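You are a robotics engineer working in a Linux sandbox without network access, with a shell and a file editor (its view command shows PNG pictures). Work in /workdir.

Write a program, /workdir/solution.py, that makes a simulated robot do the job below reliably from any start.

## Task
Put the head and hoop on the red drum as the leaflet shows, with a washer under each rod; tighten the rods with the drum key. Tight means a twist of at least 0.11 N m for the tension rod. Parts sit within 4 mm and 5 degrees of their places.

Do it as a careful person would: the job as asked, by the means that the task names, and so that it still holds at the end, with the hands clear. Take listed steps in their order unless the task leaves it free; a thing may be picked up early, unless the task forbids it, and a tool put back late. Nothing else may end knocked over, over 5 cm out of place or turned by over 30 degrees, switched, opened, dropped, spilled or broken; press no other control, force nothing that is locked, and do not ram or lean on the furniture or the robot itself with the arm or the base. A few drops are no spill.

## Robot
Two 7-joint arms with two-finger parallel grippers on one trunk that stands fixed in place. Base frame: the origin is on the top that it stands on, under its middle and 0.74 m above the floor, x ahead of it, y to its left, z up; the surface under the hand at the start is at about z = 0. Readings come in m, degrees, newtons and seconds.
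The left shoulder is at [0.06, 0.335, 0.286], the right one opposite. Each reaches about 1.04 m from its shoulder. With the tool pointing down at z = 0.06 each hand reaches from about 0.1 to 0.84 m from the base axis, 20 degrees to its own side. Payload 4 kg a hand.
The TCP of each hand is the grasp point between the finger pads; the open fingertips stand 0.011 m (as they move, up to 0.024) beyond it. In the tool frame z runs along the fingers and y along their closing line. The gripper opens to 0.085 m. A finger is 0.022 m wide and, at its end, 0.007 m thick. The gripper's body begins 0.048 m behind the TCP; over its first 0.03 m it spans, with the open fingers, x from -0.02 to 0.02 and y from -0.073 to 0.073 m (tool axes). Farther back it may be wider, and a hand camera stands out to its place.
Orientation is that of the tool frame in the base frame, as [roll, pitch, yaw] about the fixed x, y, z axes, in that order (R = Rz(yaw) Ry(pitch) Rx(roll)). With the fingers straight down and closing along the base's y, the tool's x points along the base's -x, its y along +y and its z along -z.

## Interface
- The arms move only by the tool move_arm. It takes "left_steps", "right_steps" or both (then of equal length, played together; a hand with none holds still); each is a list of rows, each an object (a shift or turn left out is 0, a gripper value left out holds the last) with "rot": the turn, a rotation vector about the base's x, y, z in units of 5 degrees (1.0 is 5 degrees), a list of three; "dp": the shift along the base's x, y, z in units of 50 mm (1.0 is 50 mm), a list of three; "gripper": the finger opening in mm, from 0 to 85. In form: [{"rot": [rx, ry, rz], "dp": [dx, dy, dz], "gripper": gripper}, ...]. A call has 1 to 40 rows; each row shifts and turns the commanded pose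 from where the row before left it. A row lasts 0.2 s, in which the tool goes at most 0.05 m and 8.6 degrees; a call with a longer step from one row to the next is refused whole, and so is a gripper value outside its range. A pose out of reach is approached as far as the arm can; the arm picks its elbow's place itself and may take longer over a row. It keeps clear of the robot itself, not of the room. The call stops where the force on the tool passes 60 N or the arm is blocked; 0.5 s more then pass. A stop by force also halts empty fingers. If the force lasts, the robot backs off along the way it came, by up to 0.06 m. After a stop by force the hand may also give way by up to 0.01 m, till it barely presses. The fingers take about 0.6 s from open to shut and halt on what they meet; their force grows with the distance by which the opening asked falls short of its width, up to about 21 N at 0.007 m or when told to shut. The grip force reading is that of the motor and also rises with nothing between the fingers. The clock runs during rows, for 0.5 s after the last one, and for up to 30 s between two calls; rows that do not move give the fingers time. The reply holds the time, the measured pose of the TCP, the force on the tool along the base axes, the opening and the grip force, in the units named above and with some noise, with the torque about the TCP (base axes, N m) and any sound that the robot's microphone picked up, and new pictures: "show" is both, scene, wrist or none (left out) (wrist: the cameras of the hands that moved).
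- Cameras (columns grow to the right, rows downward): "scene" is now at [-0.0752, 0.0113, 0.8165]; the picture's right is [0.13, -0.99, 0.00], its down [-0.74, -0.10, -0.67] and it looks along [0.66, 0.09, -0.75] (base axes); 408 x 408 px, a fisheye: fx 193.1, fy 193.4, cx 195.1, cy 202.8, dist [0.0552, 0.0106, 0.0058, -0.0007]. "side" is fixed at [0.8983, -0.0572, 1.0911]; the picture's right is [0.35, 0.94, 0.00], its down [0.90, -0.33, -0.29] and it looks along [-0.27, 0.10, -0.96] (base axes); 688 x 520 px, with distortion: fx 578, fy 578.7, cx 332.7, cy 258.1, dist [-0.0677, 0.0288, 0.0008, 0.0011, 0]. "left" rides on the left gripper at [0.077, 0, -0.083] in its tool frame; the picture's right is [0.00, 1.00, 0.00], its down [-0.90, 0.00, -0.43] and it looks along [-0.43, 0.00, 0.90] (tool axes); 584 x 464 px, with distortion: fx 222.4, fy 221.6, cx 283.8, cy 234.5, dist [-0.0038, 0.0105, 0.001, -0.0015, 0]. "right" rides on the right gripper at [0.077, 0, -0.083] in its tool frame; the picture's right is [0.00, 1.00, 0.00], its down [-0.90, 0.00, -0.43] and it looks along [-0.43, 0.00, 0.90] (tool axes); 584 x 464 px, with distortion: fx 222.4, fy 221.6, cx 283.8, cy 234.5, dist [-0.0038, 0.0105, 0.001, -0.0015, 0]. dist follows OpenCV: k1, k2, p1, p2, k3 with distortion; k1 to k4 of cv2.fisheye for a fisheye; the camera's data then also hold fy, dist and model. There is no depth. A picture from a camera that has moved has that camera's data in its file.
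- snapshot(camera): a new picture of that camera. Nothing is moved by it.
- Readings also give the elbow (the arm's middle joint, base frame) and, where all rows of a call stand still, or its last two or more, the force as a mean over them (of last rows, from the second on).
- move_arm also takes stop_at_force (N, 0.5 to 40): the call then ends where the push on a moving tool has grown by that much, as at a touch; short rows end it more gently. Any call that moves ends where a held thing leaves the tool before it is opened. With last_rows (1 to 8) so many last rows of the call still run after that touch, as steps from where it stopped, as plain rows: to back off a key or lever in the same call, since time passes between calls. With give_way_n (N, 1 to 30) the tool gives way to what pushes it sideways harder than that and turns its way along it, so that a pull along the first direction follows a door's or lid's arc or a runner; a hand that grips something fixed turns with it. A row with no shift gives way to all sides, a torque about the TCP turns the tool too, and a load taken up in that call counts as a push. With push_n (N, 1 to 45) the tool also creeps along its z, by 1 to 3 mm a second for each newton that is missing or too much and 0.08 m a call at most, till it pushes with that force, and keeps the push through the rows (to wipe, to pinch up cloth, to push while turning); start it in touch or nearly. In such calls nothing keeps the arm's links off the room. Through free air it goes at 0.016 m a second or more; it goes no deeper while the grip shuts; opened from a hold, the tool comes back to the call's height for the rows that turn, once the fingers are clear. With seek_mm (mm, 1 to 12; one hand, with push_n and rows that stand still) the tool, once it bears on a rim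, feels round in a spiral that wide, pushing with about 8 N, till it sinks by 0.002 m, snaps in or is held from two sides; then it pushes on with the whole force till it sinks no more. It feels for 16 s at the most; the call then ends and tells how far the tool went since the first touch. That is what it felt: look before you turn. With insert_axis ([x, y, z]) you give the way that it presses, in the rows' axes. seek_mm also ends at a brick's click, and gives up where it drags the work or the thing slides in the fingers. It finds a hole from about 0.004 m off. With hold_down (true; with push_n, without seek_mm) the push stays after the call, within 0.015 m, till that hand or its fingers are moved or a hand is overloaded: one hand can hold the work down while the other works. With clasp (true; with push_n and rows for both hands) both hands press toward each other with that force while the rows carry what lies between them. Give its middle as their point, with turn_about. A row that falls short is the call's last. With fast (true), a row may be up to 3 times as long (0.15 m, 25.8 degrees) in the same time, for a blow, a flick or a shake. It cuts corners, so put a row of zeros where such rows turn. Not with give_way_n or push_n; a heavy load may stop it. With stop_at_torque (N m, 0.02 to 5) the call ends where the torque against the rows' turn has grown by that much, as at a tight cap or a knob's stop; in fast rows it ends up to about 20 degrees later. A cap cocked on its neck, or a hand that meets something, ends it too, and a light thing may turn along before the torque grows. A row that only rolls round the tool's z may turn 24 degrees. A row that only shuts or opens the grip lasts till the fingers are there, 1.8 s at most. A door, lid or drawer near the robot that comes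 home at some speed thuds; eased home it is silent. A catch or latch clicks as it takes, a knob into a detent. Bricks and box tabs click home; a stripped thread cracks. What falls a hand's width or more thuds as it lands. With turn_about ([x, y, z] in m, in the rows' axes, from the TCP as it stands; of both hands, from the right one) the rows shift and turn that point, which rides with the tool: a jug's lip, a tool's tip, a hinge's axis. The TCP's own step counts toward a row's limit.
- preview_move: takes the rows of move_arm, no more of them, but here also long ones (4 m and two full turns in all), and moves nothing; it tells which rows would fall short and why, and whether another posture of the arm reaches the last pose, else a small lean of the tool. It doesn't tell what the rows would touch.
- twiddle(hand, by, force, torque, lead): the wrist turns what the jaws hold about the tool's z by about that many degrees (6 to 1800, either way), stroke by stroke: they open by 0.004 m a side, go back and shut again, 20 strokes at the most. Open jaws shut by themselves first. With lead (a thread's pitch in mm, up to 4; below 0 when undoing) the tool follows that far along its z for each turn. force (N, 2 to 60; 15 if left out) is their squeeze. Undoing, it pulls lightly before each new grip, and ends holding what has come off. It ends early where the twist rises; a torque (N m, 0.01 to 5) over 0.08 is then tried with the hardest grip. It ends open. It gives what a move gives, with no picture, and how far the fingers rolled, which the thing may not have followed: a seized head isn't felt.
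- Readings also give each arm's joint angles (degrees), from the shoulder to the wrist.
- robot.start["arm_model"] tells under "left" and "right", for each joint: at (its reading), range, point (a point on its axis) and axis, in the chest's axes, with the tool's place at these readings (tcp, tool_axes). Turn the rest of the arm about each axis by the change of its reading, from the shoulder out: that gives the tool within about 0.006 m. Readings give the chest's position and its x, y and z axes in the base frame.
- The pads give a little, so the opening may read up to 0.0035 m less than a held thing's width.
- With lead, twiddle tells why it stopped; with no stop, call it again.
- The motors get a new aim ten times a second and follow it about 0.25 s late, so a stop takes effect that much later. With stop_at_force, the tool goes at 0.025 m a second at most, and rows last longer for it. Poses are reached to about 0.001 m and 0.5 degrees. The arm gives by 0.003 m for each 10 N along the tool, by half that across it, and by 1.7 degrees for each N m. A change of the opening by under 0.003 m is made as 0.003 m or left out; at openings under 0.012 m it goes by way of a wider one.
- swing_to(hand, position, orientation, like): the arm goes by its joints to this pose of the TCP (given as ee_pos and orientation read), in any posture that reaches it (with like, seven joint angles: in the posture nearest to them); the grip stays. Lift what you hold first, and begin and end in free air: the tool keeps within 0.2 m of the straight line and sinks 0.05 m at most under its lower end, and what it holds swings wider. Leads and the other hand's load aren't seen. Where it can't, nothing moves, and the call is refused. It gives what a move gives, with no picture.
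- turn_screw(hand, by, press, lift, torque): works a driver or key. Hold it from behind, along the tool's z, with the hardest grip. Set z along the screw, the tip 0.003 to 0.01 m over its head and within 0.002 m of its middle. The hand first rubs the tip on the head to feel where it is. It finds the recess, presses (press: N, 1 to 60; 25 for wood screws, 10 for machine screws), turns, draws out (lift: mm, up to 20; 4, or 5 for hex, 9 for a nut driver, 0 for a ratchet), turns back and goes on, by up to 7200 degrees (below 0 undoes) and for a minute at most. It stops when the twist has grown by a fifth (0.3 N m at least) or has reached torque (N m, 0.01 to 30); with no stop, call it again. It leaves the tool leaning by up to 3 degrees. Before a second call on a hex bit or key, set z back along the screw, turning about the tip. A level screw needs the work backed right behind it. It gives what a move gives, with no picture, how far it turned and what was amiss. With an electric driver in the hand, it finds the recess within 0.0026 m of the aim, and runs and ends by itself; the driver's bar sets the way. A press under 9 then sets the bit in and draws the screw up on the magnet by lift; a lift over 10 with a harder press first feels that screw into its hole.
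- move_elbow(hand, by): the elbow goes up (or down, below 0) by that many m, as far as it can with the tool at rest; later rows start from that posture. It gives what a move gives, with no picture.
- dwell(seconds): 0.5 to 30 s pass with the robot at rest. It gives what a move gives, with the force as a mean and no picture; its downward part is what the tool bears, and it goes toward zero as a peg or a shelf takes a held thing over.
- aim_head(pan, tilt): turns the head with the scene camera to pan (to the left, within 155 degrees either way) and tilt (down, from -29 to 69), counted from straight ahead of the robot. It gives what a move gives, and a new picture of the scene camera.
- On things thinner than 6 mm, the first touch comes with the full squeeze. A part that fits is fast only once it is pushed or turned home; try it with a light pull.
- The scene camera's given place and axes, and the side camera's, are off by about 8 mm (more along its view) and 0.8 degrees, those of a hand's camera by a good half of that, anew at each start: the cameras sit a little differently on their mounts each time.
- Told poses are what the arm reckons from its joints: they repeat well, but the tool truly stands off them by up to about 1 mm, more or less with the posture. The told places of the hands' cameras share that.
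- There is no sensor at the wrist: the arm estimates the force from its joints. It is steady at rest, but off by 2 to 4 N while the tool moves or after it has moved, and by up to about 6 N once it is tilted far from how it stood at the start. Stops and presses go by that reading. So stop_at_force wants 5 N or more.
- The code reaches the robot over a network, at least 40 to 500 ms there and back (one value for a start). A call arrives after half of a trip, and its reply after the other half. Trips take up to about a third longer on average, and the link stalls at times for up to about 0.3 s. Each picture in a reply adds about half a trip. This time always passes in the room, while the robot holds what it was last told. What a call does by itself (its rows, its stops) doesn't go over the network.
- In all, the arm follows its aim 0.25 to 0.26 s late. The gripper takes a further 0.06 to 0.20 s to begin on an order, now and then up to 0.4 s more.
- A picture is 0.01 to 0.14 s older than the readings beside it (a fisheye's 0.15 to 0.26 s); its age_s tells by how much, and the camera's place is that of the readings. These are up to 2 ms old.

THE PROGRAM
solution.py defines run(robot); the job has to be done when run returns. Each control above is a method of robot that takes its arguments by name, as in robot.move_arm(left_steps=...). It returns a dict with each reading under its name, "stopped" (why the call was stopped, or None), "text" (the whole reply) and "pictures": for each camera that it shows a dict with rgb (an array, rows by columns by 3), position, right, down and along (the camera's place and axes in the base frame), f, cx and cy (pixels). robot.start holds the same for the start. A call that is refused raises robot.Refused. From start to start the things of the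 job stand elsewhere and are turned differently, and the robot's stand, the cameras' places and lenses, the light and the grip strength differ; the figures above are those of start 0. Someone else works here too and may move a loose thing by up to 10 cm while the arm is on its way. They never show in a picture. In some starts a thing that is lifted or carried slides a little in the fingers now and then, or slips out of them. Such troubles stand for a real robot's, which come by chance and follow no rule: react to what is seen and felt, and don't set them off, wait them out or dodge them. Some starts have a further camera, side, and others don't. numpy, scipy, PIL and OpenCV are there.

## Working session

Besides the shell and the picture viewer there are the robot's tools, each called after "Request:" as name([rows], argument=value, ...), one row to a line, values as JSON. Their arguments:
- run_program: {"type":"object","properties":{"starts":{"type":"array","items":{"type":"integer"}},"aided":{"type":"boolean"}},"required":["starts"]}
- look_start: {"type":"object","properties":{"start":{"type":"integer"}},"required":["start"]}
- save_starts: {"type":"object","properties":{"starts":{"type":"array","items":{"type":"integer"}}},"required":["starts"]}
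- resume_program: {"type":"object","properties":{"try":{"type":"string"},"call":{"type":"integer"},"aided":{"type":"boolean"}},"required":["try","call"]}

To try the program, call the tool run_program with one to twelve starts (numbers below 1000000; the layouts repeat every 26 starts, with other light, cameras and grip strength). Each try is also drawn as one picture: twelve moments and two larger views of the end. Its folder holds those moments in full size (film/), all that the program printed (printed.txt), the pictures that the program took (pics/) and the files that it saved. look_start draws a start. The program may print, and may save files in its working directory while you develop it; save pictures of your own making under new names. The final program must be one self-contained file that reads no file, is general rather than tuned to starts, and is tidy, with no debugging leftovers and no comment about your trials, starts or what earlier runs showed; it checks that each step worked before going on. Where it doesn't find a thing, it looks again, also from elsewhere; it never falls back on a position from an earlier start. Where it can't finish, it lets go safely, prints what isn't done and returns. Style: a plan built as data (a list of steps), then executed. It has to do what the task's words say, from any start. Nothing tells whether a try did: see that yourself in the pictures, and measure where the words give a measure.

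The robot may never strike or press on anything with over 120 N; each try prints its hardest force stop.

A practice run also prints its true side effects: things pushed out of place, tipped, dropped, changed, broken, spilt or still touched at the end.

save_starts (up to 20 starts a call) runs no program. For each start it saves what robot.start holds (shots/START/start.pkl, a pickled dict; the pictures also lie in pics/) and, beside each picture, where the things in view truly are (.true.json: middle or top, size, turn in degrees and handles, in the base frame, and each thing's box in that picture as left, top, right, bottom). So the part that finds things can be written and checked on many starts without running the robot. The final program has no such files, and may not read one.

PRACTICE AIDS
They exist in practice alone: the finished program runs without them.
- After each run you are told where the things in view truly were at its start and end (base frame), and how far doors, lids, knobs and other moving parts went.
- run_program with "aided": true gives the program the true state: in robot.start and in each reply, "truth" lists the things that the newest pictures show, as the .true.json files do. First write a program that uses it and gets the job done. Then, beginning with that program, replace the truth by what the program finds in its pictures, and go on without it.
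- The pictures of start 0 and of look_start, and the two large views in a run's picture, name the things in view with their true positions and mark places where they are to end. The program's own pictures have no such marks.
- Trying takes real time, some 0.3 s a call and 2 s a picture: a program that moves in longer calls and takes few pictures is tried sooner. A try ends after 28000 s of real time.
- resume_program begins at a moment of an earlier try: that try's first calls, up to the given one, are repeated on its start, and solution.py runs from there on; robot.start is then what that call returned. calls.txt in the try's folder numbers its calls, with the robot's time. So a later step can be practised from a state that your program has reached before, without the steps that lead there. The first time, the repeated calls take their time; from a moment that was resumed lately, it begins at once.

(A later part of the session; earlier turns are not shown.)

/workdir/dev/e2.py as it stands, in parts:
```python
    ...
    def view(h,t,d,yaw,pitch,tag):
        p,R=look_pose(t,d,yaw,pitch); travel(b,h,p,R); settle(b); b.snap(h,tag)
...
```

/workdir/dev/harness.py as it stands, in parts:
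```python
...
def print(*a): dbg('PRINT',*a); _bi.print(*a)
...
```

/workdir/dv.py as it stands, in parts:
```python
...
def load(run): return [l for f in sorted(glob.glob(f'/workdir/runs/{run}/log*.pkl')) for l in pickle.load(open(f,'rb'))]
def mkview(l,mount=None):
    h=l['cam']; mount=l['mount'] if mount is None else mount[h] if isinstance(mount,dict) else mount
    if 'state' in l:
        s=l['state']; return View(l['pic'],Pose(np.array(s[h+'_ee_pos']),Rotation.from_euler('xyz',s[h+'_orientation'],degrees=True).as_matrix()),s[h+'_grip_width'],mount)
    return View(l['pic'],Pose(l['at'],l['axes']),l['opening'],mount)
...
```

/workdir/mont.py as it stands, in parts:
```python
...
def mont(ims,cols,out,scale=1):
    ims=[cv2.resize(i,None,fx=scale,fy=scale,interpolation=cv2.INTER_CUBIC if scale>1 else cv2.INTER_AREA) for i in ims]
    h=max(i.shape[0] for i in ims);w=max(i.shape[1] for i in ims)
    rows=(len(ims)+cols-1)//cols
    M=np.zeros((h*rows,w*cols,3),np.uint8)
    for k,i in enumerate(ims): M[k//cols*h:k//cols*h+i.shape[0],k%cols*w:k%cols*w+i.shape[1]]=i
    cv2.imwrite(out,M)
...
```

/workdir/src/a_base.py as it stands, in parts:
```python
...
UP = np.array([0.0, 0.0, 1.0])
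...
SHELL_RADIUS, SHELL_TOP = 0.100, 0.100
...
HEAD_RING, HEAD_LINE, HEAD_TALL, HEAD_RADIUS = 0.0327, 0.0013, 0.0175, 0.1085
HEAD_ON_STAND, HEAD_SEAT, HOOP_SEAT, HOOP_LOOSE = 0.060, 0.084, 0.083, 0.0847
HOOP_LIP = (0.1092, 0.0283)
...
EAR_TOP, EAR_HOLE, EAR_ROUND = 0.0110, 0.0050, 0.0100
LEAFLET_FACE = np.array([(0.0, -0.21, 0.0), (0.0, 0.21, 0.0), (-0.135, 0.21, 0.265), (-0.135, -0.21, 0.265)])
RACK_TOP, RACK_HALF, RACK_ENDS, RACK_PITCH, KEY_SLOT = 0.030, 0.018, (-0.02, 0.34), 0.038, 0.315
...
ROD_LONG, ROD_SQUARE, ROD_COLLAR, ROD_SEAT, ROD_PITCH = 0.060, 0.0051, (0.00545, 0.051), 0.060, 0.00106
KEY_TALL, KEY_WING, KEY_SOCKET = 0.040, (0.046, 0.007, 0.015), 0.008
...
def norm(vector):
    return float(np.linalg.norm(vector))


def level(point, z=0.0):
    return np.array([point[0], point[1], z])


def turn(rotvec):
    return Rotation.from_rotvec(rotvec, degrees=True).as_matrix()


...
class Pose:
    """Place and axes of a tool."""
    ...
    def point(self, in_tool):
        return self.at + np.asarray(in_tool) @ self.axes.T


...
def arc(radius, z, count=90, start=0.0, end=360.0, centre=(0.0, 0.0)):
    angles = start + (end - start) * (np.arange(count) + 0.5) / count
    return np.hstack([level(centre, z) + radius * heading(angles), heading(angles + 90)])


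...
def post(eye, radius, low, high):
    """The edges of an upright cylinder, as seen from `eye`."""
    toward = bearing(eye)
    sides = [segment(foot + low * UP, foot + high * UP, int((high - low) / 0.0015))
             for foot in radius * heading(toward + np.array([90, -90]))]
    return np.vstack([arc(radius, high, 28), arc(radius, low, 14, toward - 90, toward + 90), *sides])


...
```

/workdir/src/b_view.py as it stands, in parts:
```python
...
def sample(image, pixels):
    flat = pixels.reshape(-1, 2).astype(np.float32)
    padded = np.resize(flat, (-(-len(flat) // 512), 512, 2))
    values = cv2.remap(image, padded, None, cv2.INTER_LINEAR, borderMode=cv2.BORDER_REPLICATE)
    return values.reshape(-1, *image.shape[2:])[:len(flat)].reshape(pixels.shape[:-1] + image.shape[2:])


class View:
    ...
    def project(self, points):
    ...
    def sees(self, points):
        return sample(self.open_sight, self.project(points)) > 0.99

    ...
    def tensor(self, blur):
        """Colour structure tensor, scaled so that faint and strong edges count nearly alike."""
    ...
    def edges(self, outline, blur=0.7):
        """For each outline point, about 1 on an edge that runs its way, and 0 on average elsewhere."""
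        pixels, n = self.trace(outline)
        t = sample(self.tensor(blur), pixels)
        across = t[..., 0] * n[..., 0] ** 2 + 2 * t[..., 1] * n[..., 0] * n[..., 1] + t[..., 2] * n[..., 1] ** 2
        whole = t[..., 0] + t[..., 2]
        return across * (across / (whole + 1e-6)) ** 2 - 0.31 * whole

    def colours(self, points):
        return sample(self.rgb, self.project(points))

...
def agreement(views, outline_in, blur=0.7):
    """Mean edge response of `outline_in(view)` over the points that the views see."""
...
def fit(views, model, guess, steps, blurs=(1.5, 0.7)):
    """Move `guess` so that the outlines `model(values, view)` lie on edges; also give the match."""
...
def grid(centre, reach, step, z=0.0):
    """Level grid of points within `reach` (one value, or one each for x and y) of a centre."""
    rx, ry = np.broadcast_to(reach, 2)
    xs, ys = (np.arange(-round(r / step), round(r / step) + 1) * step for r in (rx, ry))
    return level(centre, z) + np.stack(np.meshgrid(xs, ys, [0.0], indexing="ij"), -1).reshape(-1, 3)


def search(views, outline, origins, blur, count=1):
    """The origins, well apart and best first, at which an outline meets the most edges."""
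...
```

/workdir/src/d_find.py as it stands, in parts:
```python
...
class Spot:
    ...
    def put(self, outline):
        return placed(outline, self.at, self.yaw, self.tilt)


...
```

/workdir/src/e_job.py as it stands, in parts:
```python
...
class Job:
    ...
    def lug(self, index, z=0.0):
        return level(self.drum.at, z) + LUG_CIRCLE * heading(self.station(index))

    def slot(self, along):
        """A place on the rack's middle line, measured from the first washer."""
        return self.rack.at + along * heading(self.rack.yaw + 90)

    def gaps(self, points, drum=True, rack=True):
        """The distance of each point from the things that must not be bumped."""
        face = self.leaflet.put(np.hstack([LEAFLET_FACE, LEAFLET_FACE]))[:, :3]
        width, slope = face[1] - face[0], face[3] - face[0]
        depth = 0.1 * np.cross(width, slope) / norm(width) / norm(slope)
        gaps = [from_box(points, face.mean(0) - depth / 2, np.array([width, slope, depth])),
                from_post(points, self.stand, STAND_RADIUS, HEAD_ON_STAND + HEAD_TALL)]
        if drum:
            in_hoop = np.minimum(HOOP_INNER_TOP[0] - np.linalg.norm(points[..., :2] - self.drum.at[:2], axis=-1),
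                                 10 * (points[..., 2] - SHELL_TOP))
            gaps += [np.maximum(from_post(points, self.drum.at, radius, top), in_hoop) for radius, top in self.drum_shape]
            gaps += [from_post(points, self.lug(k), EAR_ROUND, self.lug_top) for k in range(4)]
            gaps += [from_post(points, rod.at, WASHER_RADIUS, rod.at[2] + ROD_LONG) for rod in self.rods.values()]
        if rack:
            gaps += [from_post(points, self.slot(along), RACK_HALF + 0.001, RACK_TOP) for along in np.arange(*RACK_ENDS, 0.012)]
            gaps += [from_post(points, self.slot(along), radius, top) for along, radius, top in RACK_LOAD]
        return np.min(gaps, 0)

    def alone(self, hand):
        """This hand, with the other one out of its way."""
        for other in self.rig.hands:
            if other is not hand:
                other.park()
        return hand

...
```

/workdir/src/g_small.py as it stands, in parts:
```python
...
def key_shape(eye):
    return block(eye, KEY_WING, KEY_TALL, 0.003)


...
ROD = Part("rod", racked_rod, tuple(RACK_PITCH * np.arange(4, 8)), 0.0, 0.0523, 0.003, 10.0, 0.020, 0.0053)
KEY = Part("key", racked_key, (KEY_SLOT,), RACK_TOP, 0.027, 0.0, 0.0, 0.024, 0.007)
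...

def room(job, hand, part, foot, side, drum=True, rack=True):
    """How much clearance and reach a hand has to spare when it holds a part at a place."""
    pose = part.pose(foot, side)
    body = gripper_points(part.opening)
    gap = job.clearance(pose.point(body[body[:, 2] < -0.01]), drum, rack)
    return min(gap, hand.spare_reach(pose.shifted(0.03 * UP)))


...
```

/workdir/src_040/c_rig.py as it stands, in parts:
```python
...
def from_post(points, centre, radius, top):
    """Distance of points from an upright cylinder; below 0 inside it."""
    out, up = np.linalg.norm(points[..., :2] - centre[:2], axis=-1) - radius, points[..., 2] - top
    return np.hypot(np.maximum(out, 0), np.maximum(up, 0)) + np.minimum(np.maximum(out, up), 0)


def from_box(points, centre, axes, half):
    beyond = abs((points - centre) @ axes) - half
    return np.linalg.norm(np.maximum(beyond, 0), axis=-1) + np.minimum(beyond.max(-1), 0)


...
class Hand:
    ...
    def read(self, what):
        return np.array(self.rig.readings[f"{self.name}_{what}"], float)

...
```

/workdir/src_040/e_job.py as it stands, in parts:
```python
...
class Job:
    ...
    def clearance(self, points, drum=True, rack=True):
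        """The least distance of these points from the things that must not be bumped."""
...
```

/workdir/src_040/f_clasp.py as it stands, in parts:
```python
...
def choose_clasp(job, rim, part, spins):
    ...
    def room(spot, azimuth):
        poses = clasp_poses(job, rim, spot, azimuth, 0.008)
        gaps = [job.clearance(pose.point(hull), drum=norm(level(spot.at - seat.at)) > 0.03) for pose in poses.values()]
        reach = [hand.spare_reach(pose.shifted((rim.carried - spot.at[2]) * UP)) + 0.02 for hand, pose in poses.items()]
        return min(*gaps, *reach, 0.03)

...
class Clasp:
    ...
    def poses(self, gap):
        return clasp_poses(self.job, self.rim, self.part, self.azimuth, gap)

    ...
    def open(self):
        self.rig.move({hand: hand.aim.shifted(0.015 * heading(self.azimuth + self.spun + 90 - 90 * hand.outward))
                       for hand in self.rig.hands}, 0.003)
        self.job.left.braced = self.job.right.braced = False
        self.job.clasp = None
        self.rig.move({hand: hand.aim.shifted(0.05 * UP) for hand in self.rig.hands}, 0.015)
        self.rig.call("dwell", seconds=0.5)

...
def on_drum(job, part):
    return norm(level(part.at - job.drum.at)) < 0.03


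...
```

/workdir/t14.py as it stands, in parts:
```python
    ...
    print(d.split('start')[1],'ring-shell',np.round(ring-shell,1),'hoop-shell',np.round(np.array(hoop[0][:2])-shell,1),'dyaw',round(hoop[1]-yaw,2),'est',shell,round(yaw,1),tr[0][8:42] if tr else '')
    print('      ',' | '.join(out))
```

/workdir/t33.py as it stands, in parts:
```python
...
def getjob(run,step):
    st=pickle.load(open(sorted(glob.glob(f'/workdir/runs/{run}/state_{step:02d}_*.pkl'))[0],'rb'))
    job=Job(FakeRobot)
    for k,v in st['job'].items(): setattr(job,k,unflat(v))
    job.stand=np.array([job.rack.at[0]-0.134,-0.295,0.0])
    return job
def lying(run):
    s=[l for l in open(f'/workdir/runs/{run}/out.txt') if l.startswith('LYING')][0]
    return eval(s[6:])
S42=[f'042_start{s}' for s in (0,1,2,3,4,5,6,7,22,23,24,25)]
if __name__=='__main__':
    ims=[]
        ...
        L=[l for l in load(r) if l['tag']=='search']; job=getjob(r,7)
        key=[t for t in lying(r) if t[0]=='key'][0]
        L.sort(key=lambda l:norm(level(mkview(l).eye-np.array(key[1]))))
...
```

```bash
cd /workdir && python3 - <<'EOF'
s=open('src/e_job.py').read()
old=s[s.index("    def gaps(self"):s.index("    def alone(self")]
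new='''    def gaps(self, points, drum=True):
        """The distance of each point from the things that must not be bumped."""
        face = self.leaflet.put(np.hstack([LEAFLET_FACE, LEAFLET_FACE]))[:, :3]
        width, slope = face[1] - face[0], face[3] - face[0]
        depth = 0.1 * np.cross(width, slope) / norm(width) / norm(slope)
        gaps = [from_box(points, face.mean(0) - depth / 2, np.array([width, slope, depth])),
                from_post(points, self.stand, STAND_RADIUS, HEAD_ON_STAND + HEAD_TALL)]
        gaps += [from_post(points, self.slot(along), RACK_HALF + 0.004, RACK_TOP + (0.04 if along > 0.14 else 0.008))
                 for along in np.arange(*RACK_ENDS, 0.015)]
        if drum:
            gaps += [from_post(points, self.drum.at, radius, top) for radius, top in self.drum_shape]
            gaps += [from_post(points, self.lug(k), EAR_ROUND, ROD_SEAT + ROD_LONG if k in self.rods else self.lug_top)
                     for k in range(4)]
        return np.min(gaps, 0)

'''
s=s.replace(old,new)
open('src/e_job.py','w').write(s)
s=open('src/c_rig.py').read()
s=s.replace('''def from_box(points, centre, axes, half):
    beyond = abs((points - centre) @ axes) - half
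''','''def from_box(points, centre, edges):
    """Distance of points from a box with these three edges; below 0 inside it."""
    sizes = np.linalg.norm(edges, axis=1)
    beyond = abs((points - centre) @ edges.T) / sizes - sizes / 2
''')
open('src/c_rig.py','w').write(s)
s=open('src/a_base.py').read()
s=s.replace("HEAD_ON_STAND, HEAD_SEAT, HOOP_SEAT, HOOP_LOOSE = 0.060, 0.084, 0.083, 0.0847","STAND_RADIUS, HEAD_ON_STAND, HEAD_SEAT, HOOP_SEAT, HOOP_LOOSE = 0.050, 0.060, 0.084, 0.083, 0.0847")
open('src/a_base.py','w').write(s)
s=open('src/f_clasp.py').read()
s=s.replace("gaps = [job.clearance(pose.point(hull), drum=norm(level(spot.at - seat.at)) > 0.03) for pose in poses.values()]","gaps = [job.gaps(pose.point(hull), drum=not on_drum(job, spot)).min() for pose in poses.values()]")
open('src/f_clasp.py','w').write(s)
s=open('src/g_small.py').read()
s=s.replace("def room(job, hand, part, foot, side, drum=True, rack=True):","def room(job, hand, part, foot, side, drum=True):")
s=s.replace("job.clearance(pose.point(body[body[:, 2] < -0.01]), drum, rack)","job.gaps(pose.point(body[body[:, 2] < -0.01]), drum).min()")
open('src/g_small.py','w').write(s)
EOF
cat > src/i_lost.py <<'EOF'


# ---------------------------------------------------------------- a part that has slipped from the fingers

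SKIN = HEAD_SEAT + HEAD_TALL  # the height of the head's skin on the drum
SHANK, SHAFT = 0.0057, 0.0024


def whole_key(eye):
    return np.vstack([key_shape(eye), post(eye, SHANK, 0.0, KEY_TALL - KEY_WING[2])[14:]])


def whole_rod(eye):
    radius, z = ROD_COLLAR
    return np.vstack([post(eye, SHAFT, 0.0, z - 0.003)[28:], arc(radius, z - 0.0018, 12), arc(radius, z, 12),
                      post(eye, 0.003, z, ROD_LONG)[14:]])


@dataclass
class Loose:
    """How a kind of part looks and rests when it is loose."""
    shape: object
    tall: float
    rests: tuple  # the turns from upright that it comes to rest in, each with the height of its middle


LOOSE = {KEY.name: Loose(whole_key, KEY_TALL, (((0, 0, 0), 0.020), ((99, 0, 0), 0.0073), ((0, 53, 0), 0.0165))),
         ROD.name: Loose(whole_rod, ROD_LONG, (((0, 0, 0), 0.030), ((87, 0, 0), 0.004)))}


def specks(job, view, z):
    """The places on the bare table, or on the head's skin, where a view shows the most edges."""
    reach, step = (0.1, 0.0015) if z else (0.3, 0.002)
    points = grid(job.drum.at, reach, step, z)
    out = np.linalg.norm(points[:, :2] - job.drum.at[:2], axis=1)
    bare = view.sees(points) & (out < reach - 0.003)
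    if z:
        bare &= abs(out - HEAD_RING) > 0.004
    else:
        bare &= points[:, 0] < job.rack.at[0] + 0.05
        for height in (0.0, 0.03, 0.06, 0.09, 0.11):
            bare[bare] = job.gaps(points[bare] + (view.eye - points[bare]) * height / view.eye[2]) > 0.002
    if not bare.any():
        return []
    busy = sample(view.tensor(0.7), view.project(points))[:, ::2].sum(1)
    busy = np.maximum(busy - 2 * np.median(busy[bare]) - 0.1, 0) * bare
    side = round(len(points) ** 0.5)
    busy = cv2.GaussianBlur(busy.reshape(side, side), (0, 0), 0.012 / step).ravel()
    found = []
    for _ in range(3):
        found.append((busy.max(), points[busy.argmax()]))
        busy[np.linalg.norm(points - found[-1][1], axis=1) < 0.045] = 0
    return found


def lying(views, loose, tilt, middle, reach):
    """A part in one way of resting, with its middle near a place: the match and its pose."""
    def pose(values):
        axes = turn(values[2] * UP) @ turn(tilt)
        return Pose(middle + level(values) - axes[:, 2] * loose.tall / 2, axes)

    def model(values, view):
        part = pose(values)
        outline = loose.shape((view.eye - part.at) @ part.axes)
        return np.hstack([part.point(outline[:, :3]), outline[:, 3:] @ part.axes.T])
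    guesses = [np.r_[search(views[:1], model((0, 0, yaw), views[0])[::2], grid((0, 0), reach, 0.002), 1.5)[0][:2], yaw]
               for yaw in range(0, 360 if any(tilt) else 180, 10)]
    guesses.sort(key=lambda values: -agreement(views, lambda view: model(values, view), 1.5))
    values, match = max((fit(views, model, guess, (0.001, 0.001, 2.0)) for guess in guesses[:4]), key=lambda pair: pair[1])
    return match, pose(values)


def identify(views, loose, place, reach=0.016):
    """The best match of a part that rests at about a place, seen there by the first view."""
    eye = views[0].eye
    return max((lying(views, loose, tilt, place + (eye - place) * height / (eye[2] - place[2]), reach)
                for tilt, height in loose.rests), key=lambda pair: pair[0])
EOF
cat > t34.py <<'EOF'
from t33 import *
from multiprocessing import Pool
def one(r):
    out=[]; job=getjob(r,7); T=lying_(r)
    for l in [l for l in load(r) if l['tag']=='search']:
        v=mkview(l); t0=time.time(); row_=[]
        for z in (SKIN,0.0):
            for s,p in specks(job,v,z):
                def d(t):
                    c=np.array(t[1]); q=v.eye+(c-v.eye)*(v.eye[2]-z)/(v.eye[2]-c[2]); return norm(q-p)
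                t=min(T,key=d); hit=d(t)<0.03
                if s>0.02: row_.append(f"{'H' if z else 'T'}{s:.2f}"+(f"={t[0][0]}{T.index(t)}({d(t)*1e3:.0f})" if hit else f"@{p[0]:.2f},{p[1]:.2f}"))
        out.append(' '.join(row_))
    return r+' '+str([(t[0][0],t[1][2],t[3]) for t in T])+f' {time.time()-t0:.1f}s\n  '+'\n  '.join(out)
def lying_(run):
    s=[l for l in open(f'/workdir/runs/{run}/out.txt') if l.startswith('LYING')][0]
    return eval(s[6:])
if __name__=='__main__':
    for o in Pool(6).map(one,S42[:8]): print(o)
EOF
sed -i 's/^def lying(run)/def truths(run)/; s/in lying(r)/in truths(r)/' t33.py; nproc; python3 t34.py
```

```text
2
042_start0 [('r', 0.106, 87), ('r', 0.004, 87), ('r', 0.004, 87), ('r', 0.004, 87), ('k', 0.114, 0)] 0.9s
  H0.26=r0(10) H0.14@0.52,-0.06 H0.05@0.60,-0.02 T0.26=k4(25) T0.18@0.38,-0.06 T0.18@0.41,0.04
  H0.26=r0(12) H0.14@0.52,-0.06 H0.06@0.61,-0.05 T0.11@0.50,0.07 T0.08=r2(8) T0.04@0.43,0.07
  H0.15=r0(17) H0.06@0.56,-0.05 H0.03@0.55,-0.11 T0.14=r3(12) T0.11@0.59,0.05 T0.10=r1(7)
  H0.02@0.61,-0.03 T0.18@0.62,-0.11 T0.18=r3(5) T0.15@0.61,-0.16
  H0.21=r0(15) H0.11=r0(30) H0.10@0.44,-0.03 T0.07=r2(13) T0.06=r3(21) T0.06@0.53,-0.16
  H0.28=r0(14) H0.13@0.52,-0.06 H0.05@0.61,-0.05 T0.24=k4(29) T0.24@0.38,-0.12 T0.22@0.43,-0.15
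  H0.37@0.44,-0.09 H0.36@0.41,-0.05 H0.31@0.48,-0.12 T0.20=r3(11) T0.17=r1(12) T0.15@0.35,-0.12
042_start1 [('r', 0.004, 87), ('r', 0.007, 95), ('r', 0.004, 87), ('r', 0.004, 87), ('k', 0.007, 99)] 1.0s
  H0.03@0.51,0.11 H0.03=r1(18) H0.03@0.41,0.01 T0.26=k4(9) T0.25@0.43,0.10 T0.21@0.38,0.07
  H0.06=r3(28) H0.04@0.57,0.07 H0.04@0.60,-0.03 T0.09@0.50,0.13 T0.08=r0(10) T0.08=r2(2)
  H0.07@0.55,0.00 H0.06=r3(28) T0.19@0.62,0.07 T0.19=r2(11) T0.16@0.62,0.11
  H0.34@0.42,-0.00 H0.31@0.43,0.04 H0.30@0.48,0.07 T0.27@0.33,0.11 T0.25=k4(8) T0.24@0.32,0.05
  T0.16=r1(11) T0.09=r2(19) T0.07@0.59,0.10
  H0.02@0.61,0.02 T0.11=r1(11) T0.07@0.50,-0.12 T0.05@0.43,-0.12
  H0.02=r0(21) T0.18=k4(9) T0.16@0.39,-0.05 T0.15@0.37,0.01
042_start2 [('r', 0.132, 0), ('r', 0.03, 0), ('r', 0.03, 0), ('r', 0.018, 122), ('k', 0.114, 0)] 0.9s
  H0.21=r0(26) H0.03@0.41,-0.05 H0.03=r0(19) T0.23@0.41,0.03 T0.22@0.39,-0.04 T0.20@0.47,0.05
  H0.21=r0(26) H0.05=r0(19) H0.04@0.41,-0.06 T0.12@0.50,0.06 T0.08=k4(27) T0.07@0.45,0.06
  H0.08@0.56,-0.04 H0.06@0.52,-0.06 H0.03@0.62,-0.07 T0.12@0.59,0.05 T0.10@0.64,0.03 T0.06=r3(4)
  H0.03@0.56,-0.04 H0.02@0.62,-0.05 T0.18=k4(14) T0.12@0.63,-0.13 T0.10=r3(9)
  H0.23@0.51,-0.16 H0.07@0.44,-0.02 H0.05=r0(20) T0.12=k4(7) T0.05@0.56,-0.17 T0.04@0.43,-0.16
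  H0.18=r0(20) H0.10=r0(26) H0.05@0.49,0.04 T0.19@0.39,-0.10 T0.17@0.40,-0.15 T0.14@0.45,-0.17
  H0.39@0.41,-0.06 H0.35@0.44,-0.10 H0.31@0.48,-0.13 T0.18=k4(10) T0.13@0.36,-0.17 T0.08@0.63,-0.20
042_start3 [('r', 0.004, 87), ('r', 0.004, 87), ('r', 0.004, 87), ('r', 0.03, 0), ('k', 0.122, 0)] 0.9s
  H0.25=k4(17) H0.15=k4(30) H0.04@0.51,-0.07 T0.18=r1(15) T0.18@0.40,0.08 T0.17@0.37,0.02
  H0.21=k4(14) H0.10@0.44,-0.08 H0.08@0.40,-0.01 T0.09@0.50,0.12 T0.09=r1(8) T0.05=r2(9)
  H0.04@0.56,-0.06 H0.03@0.52,-0.08 T0.19=r0(2) T0.11=r2(13) T0.08@0.61,0.15
  H0.03@0.60,0.01 H0.03@0.55,-0.00 T0.18@0.62,-0.06 T0.18=r1(7) T0.17=r2(16)
  H0.21=k4(13) H0.06@0.40,0.02 H0.05=r1(1) T0.09@0.50,-0.13 T0.07@0.44,-0.12 T0.07=r2(21)
  H0.31=k4(11) H0.13@0.49,-0.00 H0.04@0.60,-0.03 T0.27@0.39,-0.07 T0.26@0.42,-0.10 T0.24@0.33,-0.21
  H0.33@0.48,-0.07 H0.33@0.40,-0.01 H0.33=k4(23) T0.25@0.36,-0.11 T0.24@0.32,-0.05 T0.11@0.33,-0.01
042_start4 [('r', 0.004, 87), ('r', 0.004, 87), ('r', 0.03, 0), ('r', 0.03, 1), ('k', 0.122, 0)] 0.9s
  H0.19=k4(12) H0.05@0.46,-0.02 H0.04@0.50,-0.07 T0.23@0.39,0.08 T0.22@0.32,-0.03 T0.22@0.35,0.05
  H0.21=k4(14) H0.08@0.47,-0.01 H0.05@0.52,-0.01 T0.07=r0(17) T0.05=r1(13) T0.04@0.46,0.09
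  H0.06@0.50,-0.06 T0.15=r0(13) T0.11=r1(4) T0.08@0.54,0.07
  T0.06=r1(10) T0.06@0.33,0.17 T0.04=r0(9)
  H0.18=k4(18) H0.08=k4(29) H0.05@0.36,-0.01 T0.04=r1(16) T0.03@0.38,-0.13
  H0.14=k4(8) H0.08@0.47,-0.03 T0.10@0.36,-0.11 T0.09@0.33,-0.07 T0.08@0.39,-0.13
  H0.19@0.36,-0.03 H0.17@0.39,-0.07 H0.16@0.43,-0.09 T0.11@0.28,-0.14 T0.07=r1(21) T0.06@0.29,-0.08
042_start5 [('r', 0.106, 87), ('r', 0.004, 87), ('r', 0.004, 87), ('r', 0.03, 0), ('k', 0.109, 99)] 0.8s
  H0.35=k4(4) H0.27=r0(9) H0.07@0.54,-0.11 T0.21@0.34,0.07 T0.21@0.48,0.04 T0.20@0.42,0.02
  H0.27=r0(10) H0.26=k4(12) H0.10@0.53,-0.11 T0.08@0.52,0.06 T0.08@0.47,0.05 T0.07=r2(12)
  H0.06@0.54,-0.07 H0.04@0.58,-0.05 H0.03@0.63,-0.06 T0.13=r1(16) T0.11@0.59,0.05 T0.03@0.62,0.15
  H0.06@0.58,-0.04 H0.04@0.63,-0.05 T0.15=r2(9) T0.13@0.65,-0.12 T0.10@0.64,-0.17
  H0.25@0.53,-0.17 H0.17=k4(24) H0.05=r2(5) T0.07@0.56,-0.24 T0.06@0.46,-0.17 T0.06@0.61,-0.16
  H0.41=k4(5) H0.29=r0(9) H0.09@0.54,-0.11 T0.21@0.43,-0.15 T0.20@0.40,-0.07 T0.16@0.48,-0.18
  H0.33@0.43,-0.07 H0.31=r0(27) H0.28=k4(6) T0.22@0.38,-0.17 T0.12@0.36,-0.10 T0.10@0.41,-0.20
042_start6 [('r', 0.004, 87), ('r', 0.004, 87), ('r', 0.034, 85), ('r', 0.004, 87), ('k', 0.122, 0)] 0.3s
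  H0.23=k4(24) H0.04@0.59,0.06 H0.02=r0(11) T0.19@0.39,0.13 T0.17@0.35,0.03 T0.16@0.36,0.10
  H0.21=k4(16) H0.18@0.50,-0.06 H0.09@0.41,0.02 T0.12@0.48,0.16 T0.12=r1(18) T0.08=r0(8)
  H0.04@0.53,0.04 H0.03@0.57,0.03 T0.17=r1(11) T0.13@0.59,0.14 T0.10=r0(13)
  H0.26@0.42,0.05 H0.24=k4(5) H0.23@0.42,0.09 T0.12@0.35,0.15 T0.10@0.39,0.18 T0.07@0.44,0.20
  T0.23=r1(24) T0.19=r0(13) T0.11@0.62,0.15
  H0.28=k4(3) H0.05@0.59,0.05 H0.05@0.48,0.02 T0.11@0.47,-0.09 T0.08=r1(17) T0.08@0.42,-0.07
  H0.26=k4(8) H0.06@0.49,-0.02 H0.02=r3(13) T0.19@0.40,-0.05 T0.17@0.35,0.06 T0.16@0.34,-0.20
042_start7 [('r', 0.106, 86), ('r', 0.03, 0), ('r', 0.004, 87), ('r', 0.034, 87), ('k', 0.109, 99)] 0.3s
  H0.31=k4(4) H0.18=r0(8) H0.08@0.45,-0.05 T0.19@0.45,0.07 T0.15@0.39,0.05 T0.14@0.38,0.01
  H0.22=k4(23) H0.19=r0(9) H0.05@0.47,0.01 T0.07@0.49,0.09 T0.06@0.40,0.06 T0.05@0.44,0.07
  T0.06=r2(12) T0.05@0.63,0.02 T0.03@0.56,-0.16
  H0.05@0.60,-0.02 H0.05@0.55,-0.03 T0.16@0.62,-0.10 T0.15=r2(13) T0.13@0.61,-0.14
  H0.28=r0(9) H0.09@0.47,0.01 H0.07@0.41,-0.02 T0.08@0.50,-0.16 T0.08=r2(7) T0.07@0.43,-0.14
  H0.34=k4(1) H0.26=r0(9) H0.10@0.48,0.01 T0.22@0.40,-0.12 T0.20@0.44,-0.14 T0.19@0.37,-0.05
  H0.31=k4(10) H0.26@0.40,-0.04 H0.23@0.45,-0.04 T0.21@0.36,-0.14 T0.09@0.63,-0.16 T0.09@0.38,-0.17
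```

```bash
cd /workdir && cat > t35.py <<'EOF'
from t33 import *
ims=[]
r='042_start0'; job=getjob(r,7)
for l in [l for l in load(r) if l['tag']=='search'][:6]:
    view=mkview(l); z=0; reach,step=.3,.002
    points = grid(job.drum.at, reach, step, z)
    out = np.linalg.norm(points[:, :2] - job.drum.at[:2], axis=1)
    bare = view.sees(points) & (out < reach - 0.003)&(points[:, 0] < job.rack.at[0] + 0.05)
    for height in (0.0, 0.03, 0.06, 0.09, 0.11):
        bare[bare] = job.gaps(points[bare] + (view.eye - points[bare]) * height / view.eye[2]) > 0.002
    im=view.colours(points)[:,::-1].copy(); im[~bare]=im[~bare]*.6+(0,60,0)
    im=im.reshape(301,301,3)[::-1,::-1]; ims.append(np.clip(im*1.2,0,255).astype(np.uint8))
mont(ims,3,'v/a.png',1.6)
EOF
python3 t35.py && echo ok
```

```text
ok
```

View /workdir/v/a.png

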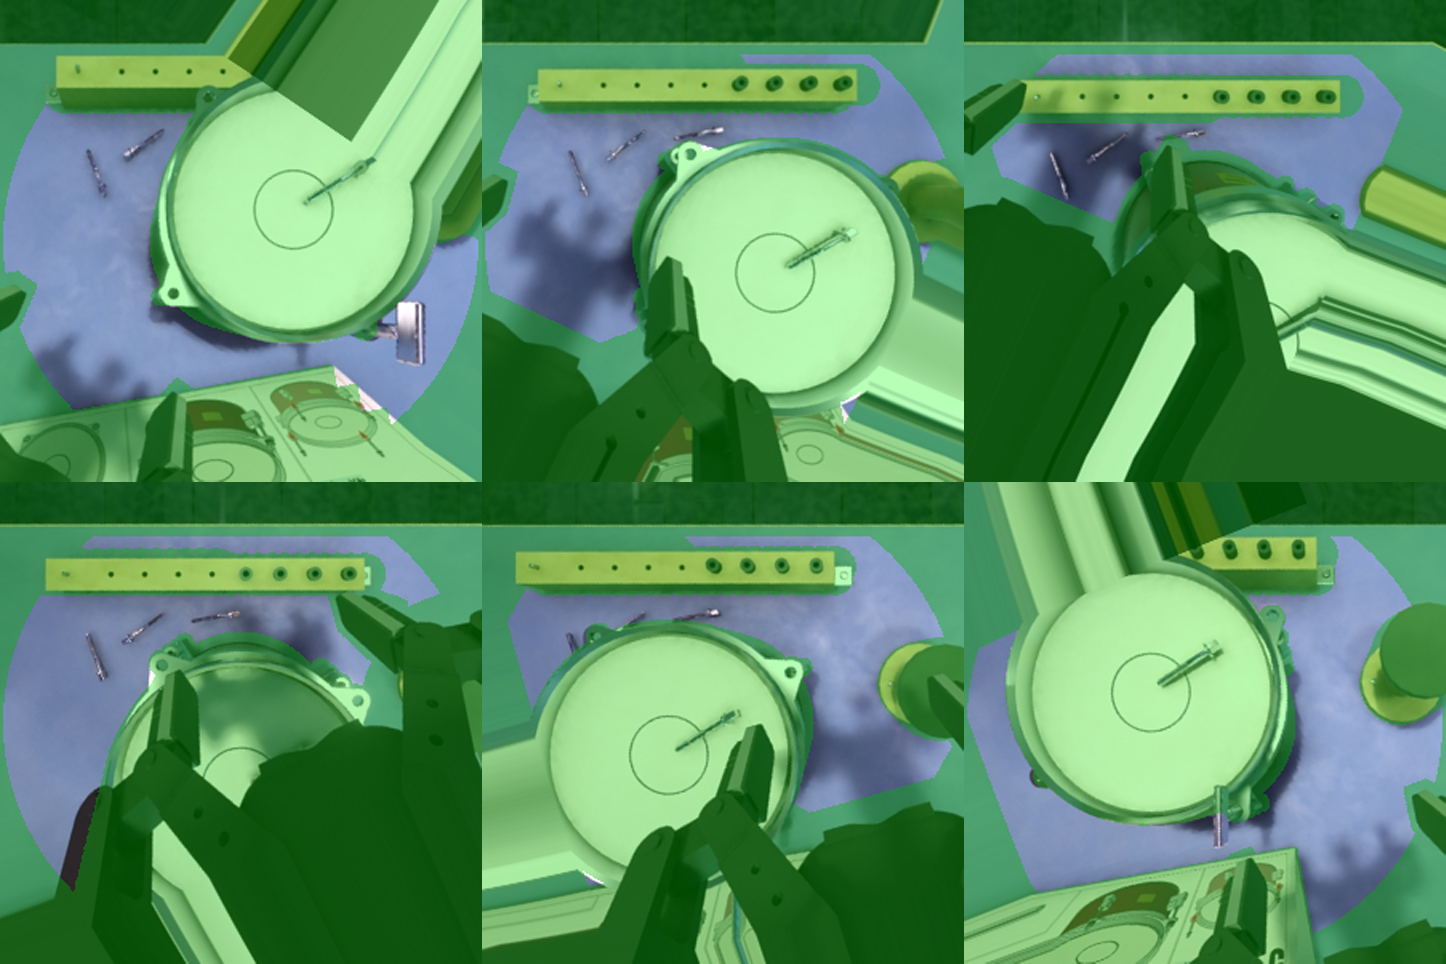

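```bash
cd /workdir && python3 - <<'EOF'
s=open('src/i_lost.py').read()
old=s[s.index("def specks"):s.index("def lying")]
new='''def specks(job, view, z):
    """The places on the bare table, or on the head's skin, where a view shows the most edges."""
    points = grid(job.drum.at, 0.3, 0.002, z)
    out = np.linalg.norm(points[:, :2] - job.drum.at[:2], axis=1)
    bare = view.sees(points) & (points[:, 0] < job.rack.at[0] + 0.053)
    if z:
        bare &= (out < SHELL_RADIUS) & (abs(out - HEAD_RING) > 0.0015)
    else:
        for height in (0.0, 0.03, 0.06, 0.09, 0.11, 0.16, 0.21):
            bare[bare] = job.gaps(points[bare] + (view.eye - points[bare]) * height / view.eye[2]) > 0.001
    side = round(len(points) ** 0.5)
    bare = cv2.erode(bare.reshape(side, side).astype(np.uint8), np.ones((5, 5), np.uint8)).ravel() > 0
    if not bare.any():
        return []
    busy = sample(view.tensor(0.7), view.project(points))[:, ::2].sum(1)
    busy = np.maximum(busy - 2 * np.median(busy[bare]) - 0.3, 0) * bare
    busy = cv2.GaussianBlur(busy.reshape(side, side), (0, 0), 6.0).ravel()
    found = []
    for _ in range(3):
        found.append((busy.max(), points[busy.argmax()]))
        busy[np.linalg.norm(points - found[-1][1], axis=1) < 0.045] = 0
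    return found


'''
s=s.replace(old,new); open('src/i_lost.py','w').write(s)
s=open('t34.py').read()
s=s.replace("for z in (SKIN,0.0):","for z in ((SKIN,) if norm(level(v.eye-job.drum.at))<.05 else ())+(0.0,):").replace("s>0.02","s>0.008").replace(":.2f}\"+",":.3f}\"+").replace("Pool(6)","Pool(2)").replace("S42[:8]","S42").replace("'\\n  '.join(out)","' | '.join(out)")
open('t34.py','w').write(s)
EOF
python3 t34.py | sed 's/0\.\([0-9]\)/.\1/g'
```

```text
042_start0 [('r', .106, 87), ('r', .004, 87), ('r', .004, 87), ('r', .004, 87), ('k', .114, 0)] .5s
  T.165=k4(27) T.106@.37,-.04 T.103@.41,.04 | T.061@.50,.07 T.048=r2(11) T.026=r1(3) | T.088=r3(7) T.061=r1(4) T.045@.64,.03 | T.106=r3(3) T.078=r2(11) T.075=r1(14) | T.043=r2(17) T.028=r3(22) T.027@.43,-.16 | T.129=k4(28) T.122@.38,-.12 T.120@.43,-.15 | H.214@.44,-.10 H.168@.48,-.12 H.167@.45,-.05 T.113=r3(3) T.077=r1(16) T.035=k4(16)
042_start1 [('r', .004, 87), ('r', .007, 95), ('r', .004, 87), ('r', .004, 87), ('k', .007, 99)] .6s
  T.153=k4(9) T.140@.42,.10 T.099@.38,.07 | T.051=r2(2) T.044=r0(8) T.036@.55,.12 | T.093=r2(8) T.071@.62,.07 T.064@.62,.11 | H.180@.42,-.01 H.170@.44,.05 H.168@.48,.07 T.143=k4(8) T.103@.32,.05 T.101@.33,.12 | T.089=r1(10) T.033@.64,.06 T.031=r2(23) | T.056=r2(11) T.014@.49,-.12 T.013@.65,-.04 | T.091@.39,-.05 T.088=k4(8) T.062@.37,-.00
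042_start2 [('r', .132, 0), ('r', .03, 0), ('r', .03, 0), ('r', .018, 122), ('k', .114, 0)] .5s
  T.141@.39,-.03 T.135@.41,.03 T.082@.38,-.08 | T.054@.50,.06 T.051=k4(29) T.027@.24,-.17 | T.042@.59,.04 T.038@.64,.03 T.019=r3(3) | T.101=k4(14) T.045=r3(9) T.040@.40,.17 | T.071=k4(5) T.024@.42,-.16 T.015@.58,-.17 | T.105@.39,-.10 T.080@.40,-.15 T.073@.38,-.06 | H.199@.43,-.05 H.195@.44,-.10 H.169@.48,-.13 T.100=k4(12) T.025@.36,-.17 T.018@.40,-.19
042_start3 [('r', .004, 87), ('r', .004, 87), ('r', .004, 87), ('r', .03, 0), ('k', .122, 0)] .6s
  T.107@.39,.06 T.098@.37,.02 T.093=r1(18) | T.052=r1(8) T.038@.50,.12 T.032=r2(11) | T.113=r0(3) T.049=r2(17) T.032@.63,.11 | T.097=r1(4) T.075@.35,.19 T.074@.31,.20 | T.045=r2(21) T.034@.50,-.13 T.034@.44,-.11 | T.171@.39,-.07 T.143@.42,-.10 T.116@.46,-.12 | H.203@.48,-.07 H.200=k4(23) H.163=k4(28) T.094@.36,-.11 T.085@.32,-.05 T.072@.20,.20
042_start4 [('r', .004, 87), ('r', .004, 87), ('r', .03, 0), ('r', .03, 1), ('k', .122, 0)] .5s
  T.136@.32,-.02 T.132@.34,.02 T.128@.36,.06 | T.048=r0(22) T.030=r1(13) T.017@.58,.09 | T.076=r0(14) T.060=r1(12) T.022@.54,.07 | T.029@.32,.18 T.025=r1(15) T.012=r0(12) | T.011=r1(13) | T.041@.36,-.11 T.038@.33,-.07 T.033@.40,-.13 | H.071@.39,-.07 H.068@.37,-.01 H.067@.43,-.09 T.029@.29,.27 T.027=r1(25) T.026@.29,-.14
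042_start5 [('r', .106, 87), ('r', .004, 87), ('r', .004, 87), ('r', .03, 0), ('k', .109, 99)] .5s
  T.113@.41,-.03 T.104@.42,.02 T.087@.47,.04 | T.037@.52,.06 T.036=r2(13) T.031@.47,.04 | T.041=r1(16) T.025@.59,.05 | T.073=r2(10) T.033@.65,-.13 T.023@.41,.19 | T.029@.56,-.24 T.023@.46,-.18 T.021@.61,-.16 | T.124@.42,-.14 T.119@.40,-.07 T.078@.48,-.18 | H.191=k4(16) H.165=r0(24) H.102@.44,-.09 T.065@.38,-.17 T.030@.31,.11 T.009@.36,-.10
042_start6 [('r', .004, 87), ('r', .004, 87), ('r', .034, 85), ('r', .004, 87), ('k', .122, 0)] .4s
  T.106@.38,.12 T.092@.35,.07 T.085@.35,.03 | T.070=r1(19) T.057@.48,.16 T.041=r0(10) | T.097=r1(15) T.053=r0(8) T.050=r3(9) | H.151=k4(8) H.121@.41,.08 H.105@.40,.03 T.047@.32,-.26 T.046@.40,.20 T.014@.35,.15 | T.117=r1(25) T.099=r0(15) T.031@.62,.15 | T.045=r1(19) T.042@.47,-.09 T.039=r0(20) | T.109@.40,-.05 T.082@.35,.06 T.069@.36,-.02
042_start7 [('r', .106, 86), ('r', .03, 0), ('r', .004, 87), ('r', .034, 87), ('k', .109, 99)] .5s
  T.071@.39,.05 T.066@.44,.07 T.065@.38,.00 | T.013@.49,.09 T.012@.39,.06 T.011@.61,-.25 | T.024=r2(14) T.010@.62,.02 | T.068=r2(23) T.057@.36,.17 T.053@.32,.18 | T.042=r2(7) T.026@.44,-.14 T.026@.50,-.16 | T.116@.39,-.12 T.111@.37,-.05 T.092@.45,-.14 | H.179=k4(9) H.111@.42,-.02 H.110@.48,-.11 T.062@.36,-.13 T.061@.20,.22 T.052@.25,.20
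042_start22 [('r', .106, 87), ('r', -.736, 87), ('r', .004, 87), ('r', .004, 87), ('k', .114, 0)] .4s
  T.136@.45,.13 T.125=k4(3) T.118@.41,.10 | T.047@.51,.15 T.044=r2(9) T.035=r3(21) | T.086=r3(24) T.066=r2(21) T.046=r2(26) | H.143@.43,.01 H.130@.48,.09 H.109@.44,.07 T.117=k4(21) T.084@.48,-.16 T.065@.30,-.28 | T.121=r2(8) T.074=r3(18) T.039@.65,.01 | T.058@.50,-.11 T.028@.45,-.11 T.016@.43,-.15 | T.115@.39,-.02 T.114@.38,.03 T.091@.41,-.06
042_start23 [('r', -.736, 87), ('r', .03, 0), ('k', .122, 0), ('r', .004, 87)] .5s
  T.126@.42,.13 T.101@.46,.15 T.093@.38,.10 | T.033@.31,-.14 T.032@.51,.16 T.012@.63,-.10 | T.052@.36,-.16 T.048@.31,-.17 T.037@.62,.10 | H.144=k2(25) H.118@.44,.04 H.099@.43,.09 T.064@.26,-.27 T.034@.43,-.13 T.029@.43,.19 | T.072@.64,.03 T.016@.61,.15 T.010@.56,.14 |  | T.037@.50,.31 T.018@.38,-.01 T.017@.37,.04
042_start24 [('r', .008, 80), ('r', .004, 87), ('r', .004, 87), ('r', .004, 87), ('k', .122, 0)] .5s
  T.135@.39,.13 T.134@.32,.06 T.125@.35,.10 | T.082=r2(6) T.046=r3(13) T.037@.39,.14 | T.122=r2(3) T.088=r1(9) T.079=r3(15) | H.157=k4(4) H.151@.39,.07 H.130@.43,.09 T.190@.30,.14 T.063@.20,-.24 T.051=r3(22) | T.147=r0(10) T.097=r1(17) T.075=r3(12) | T.042=r3(23) T.040@.37,-.15 T.029@.44,-.12 | T.102@.38,-.07 T.097@.32,.02 T.090@.42,-.09
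042_start25 [('r', .132, 0), ('r', .004, 87), ('r', .03, 0), ('r', -.736, 87), ('k', .122, 0)] .4s
  T.017@.41,-.01 T.013@.49,.07 T.012@.40,-.05 | T.014@.62,-.27 |  | T.025@.57,.11 T.023@.41,.19 T.011@.59,-.17 |  | T.032@.41,-.04 T.029@.42,-.09 T.020@.49,-.15 | H.061=r0(3) H.056=k4(17) H.050@.46,-.02
```

```bash
cd /workdir && cat > t35.py <<'EOF'
from t33 import *
ims=[]
r='042_start0'; job=getjob(r,7)
L=[l for l in load(r) if l['tag']=='search']
print([np.round(mkview(l).eye,2).tolist() for l in L], job.drum, job.drum_shape)
for l,z in ((L[0],0),(L[5],0),(L[6],SKIN)):
    view=mkview(l)
    points = grid(job.drum.at, 0.3, 0.002, z)
    out = np.linalg.norm(points[:, :2] - job.drum.at[:2], axis=1)
    bare = view.sees(points) & (points[:, 0] < job.rack.at[0] + 0.053)
    if z: bare &= (out < SHELL_RADIUS) & (abs(out - HEAD_RING) > 0.0015)
    else:
        for height in (0.0, 0.03, 0.06, 0.09, 0.11, 0.16, 0.21):
            bare[bare] = job.gaps(points[bare] + (view.eye - points[bare]) * height / view.eye[2]) > 0.001
    bare = cv2.erode(bare.reshape(301,301).astype(np.uint8), np.ones((5, 5), np.uint8)).ravel() > 0
    busy = sample(view.tensor(0.7), view.project(points))[:, ::2].sum(1)
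    im=view.colours(points)[:,::-1].copy(); im[~bare]=im[~bare]*.6+(0,60,0)
    im[:,2]+=np.maximum(busy - 2 * np.median(busy[bare]) - 0.3, 0) * bare*400
    im=im.reshape(301,301,3)[::-1,::-1][50:280,40:260]; ims.append(np.clip(im*1.1,0,255).astype(np.uint8))
mont(ims,3,'v/a.png',2.5)
EOF
python3 t35.py && echo ok
```

```text
[[0.43, 0.09, 0.31], [0.59, 0.09, 0.31], [0.71, 0.06, 0.27], [0.67, -0.05, 0.31], [0.59, -0.19, 0.31], [0.43, -0.19, 0.31], [0.51, -0.05, 0.34]] Spot(at=array([ 0.51053359, -0.04959787,  0.        ]), yaw=np.float64(34.8075), tilt=(0.0, 0.0)) [(0.1, 0.1), (0.1085, 0.092), (0.112, 0.094), (0.1092, 0.113)]
ok
```

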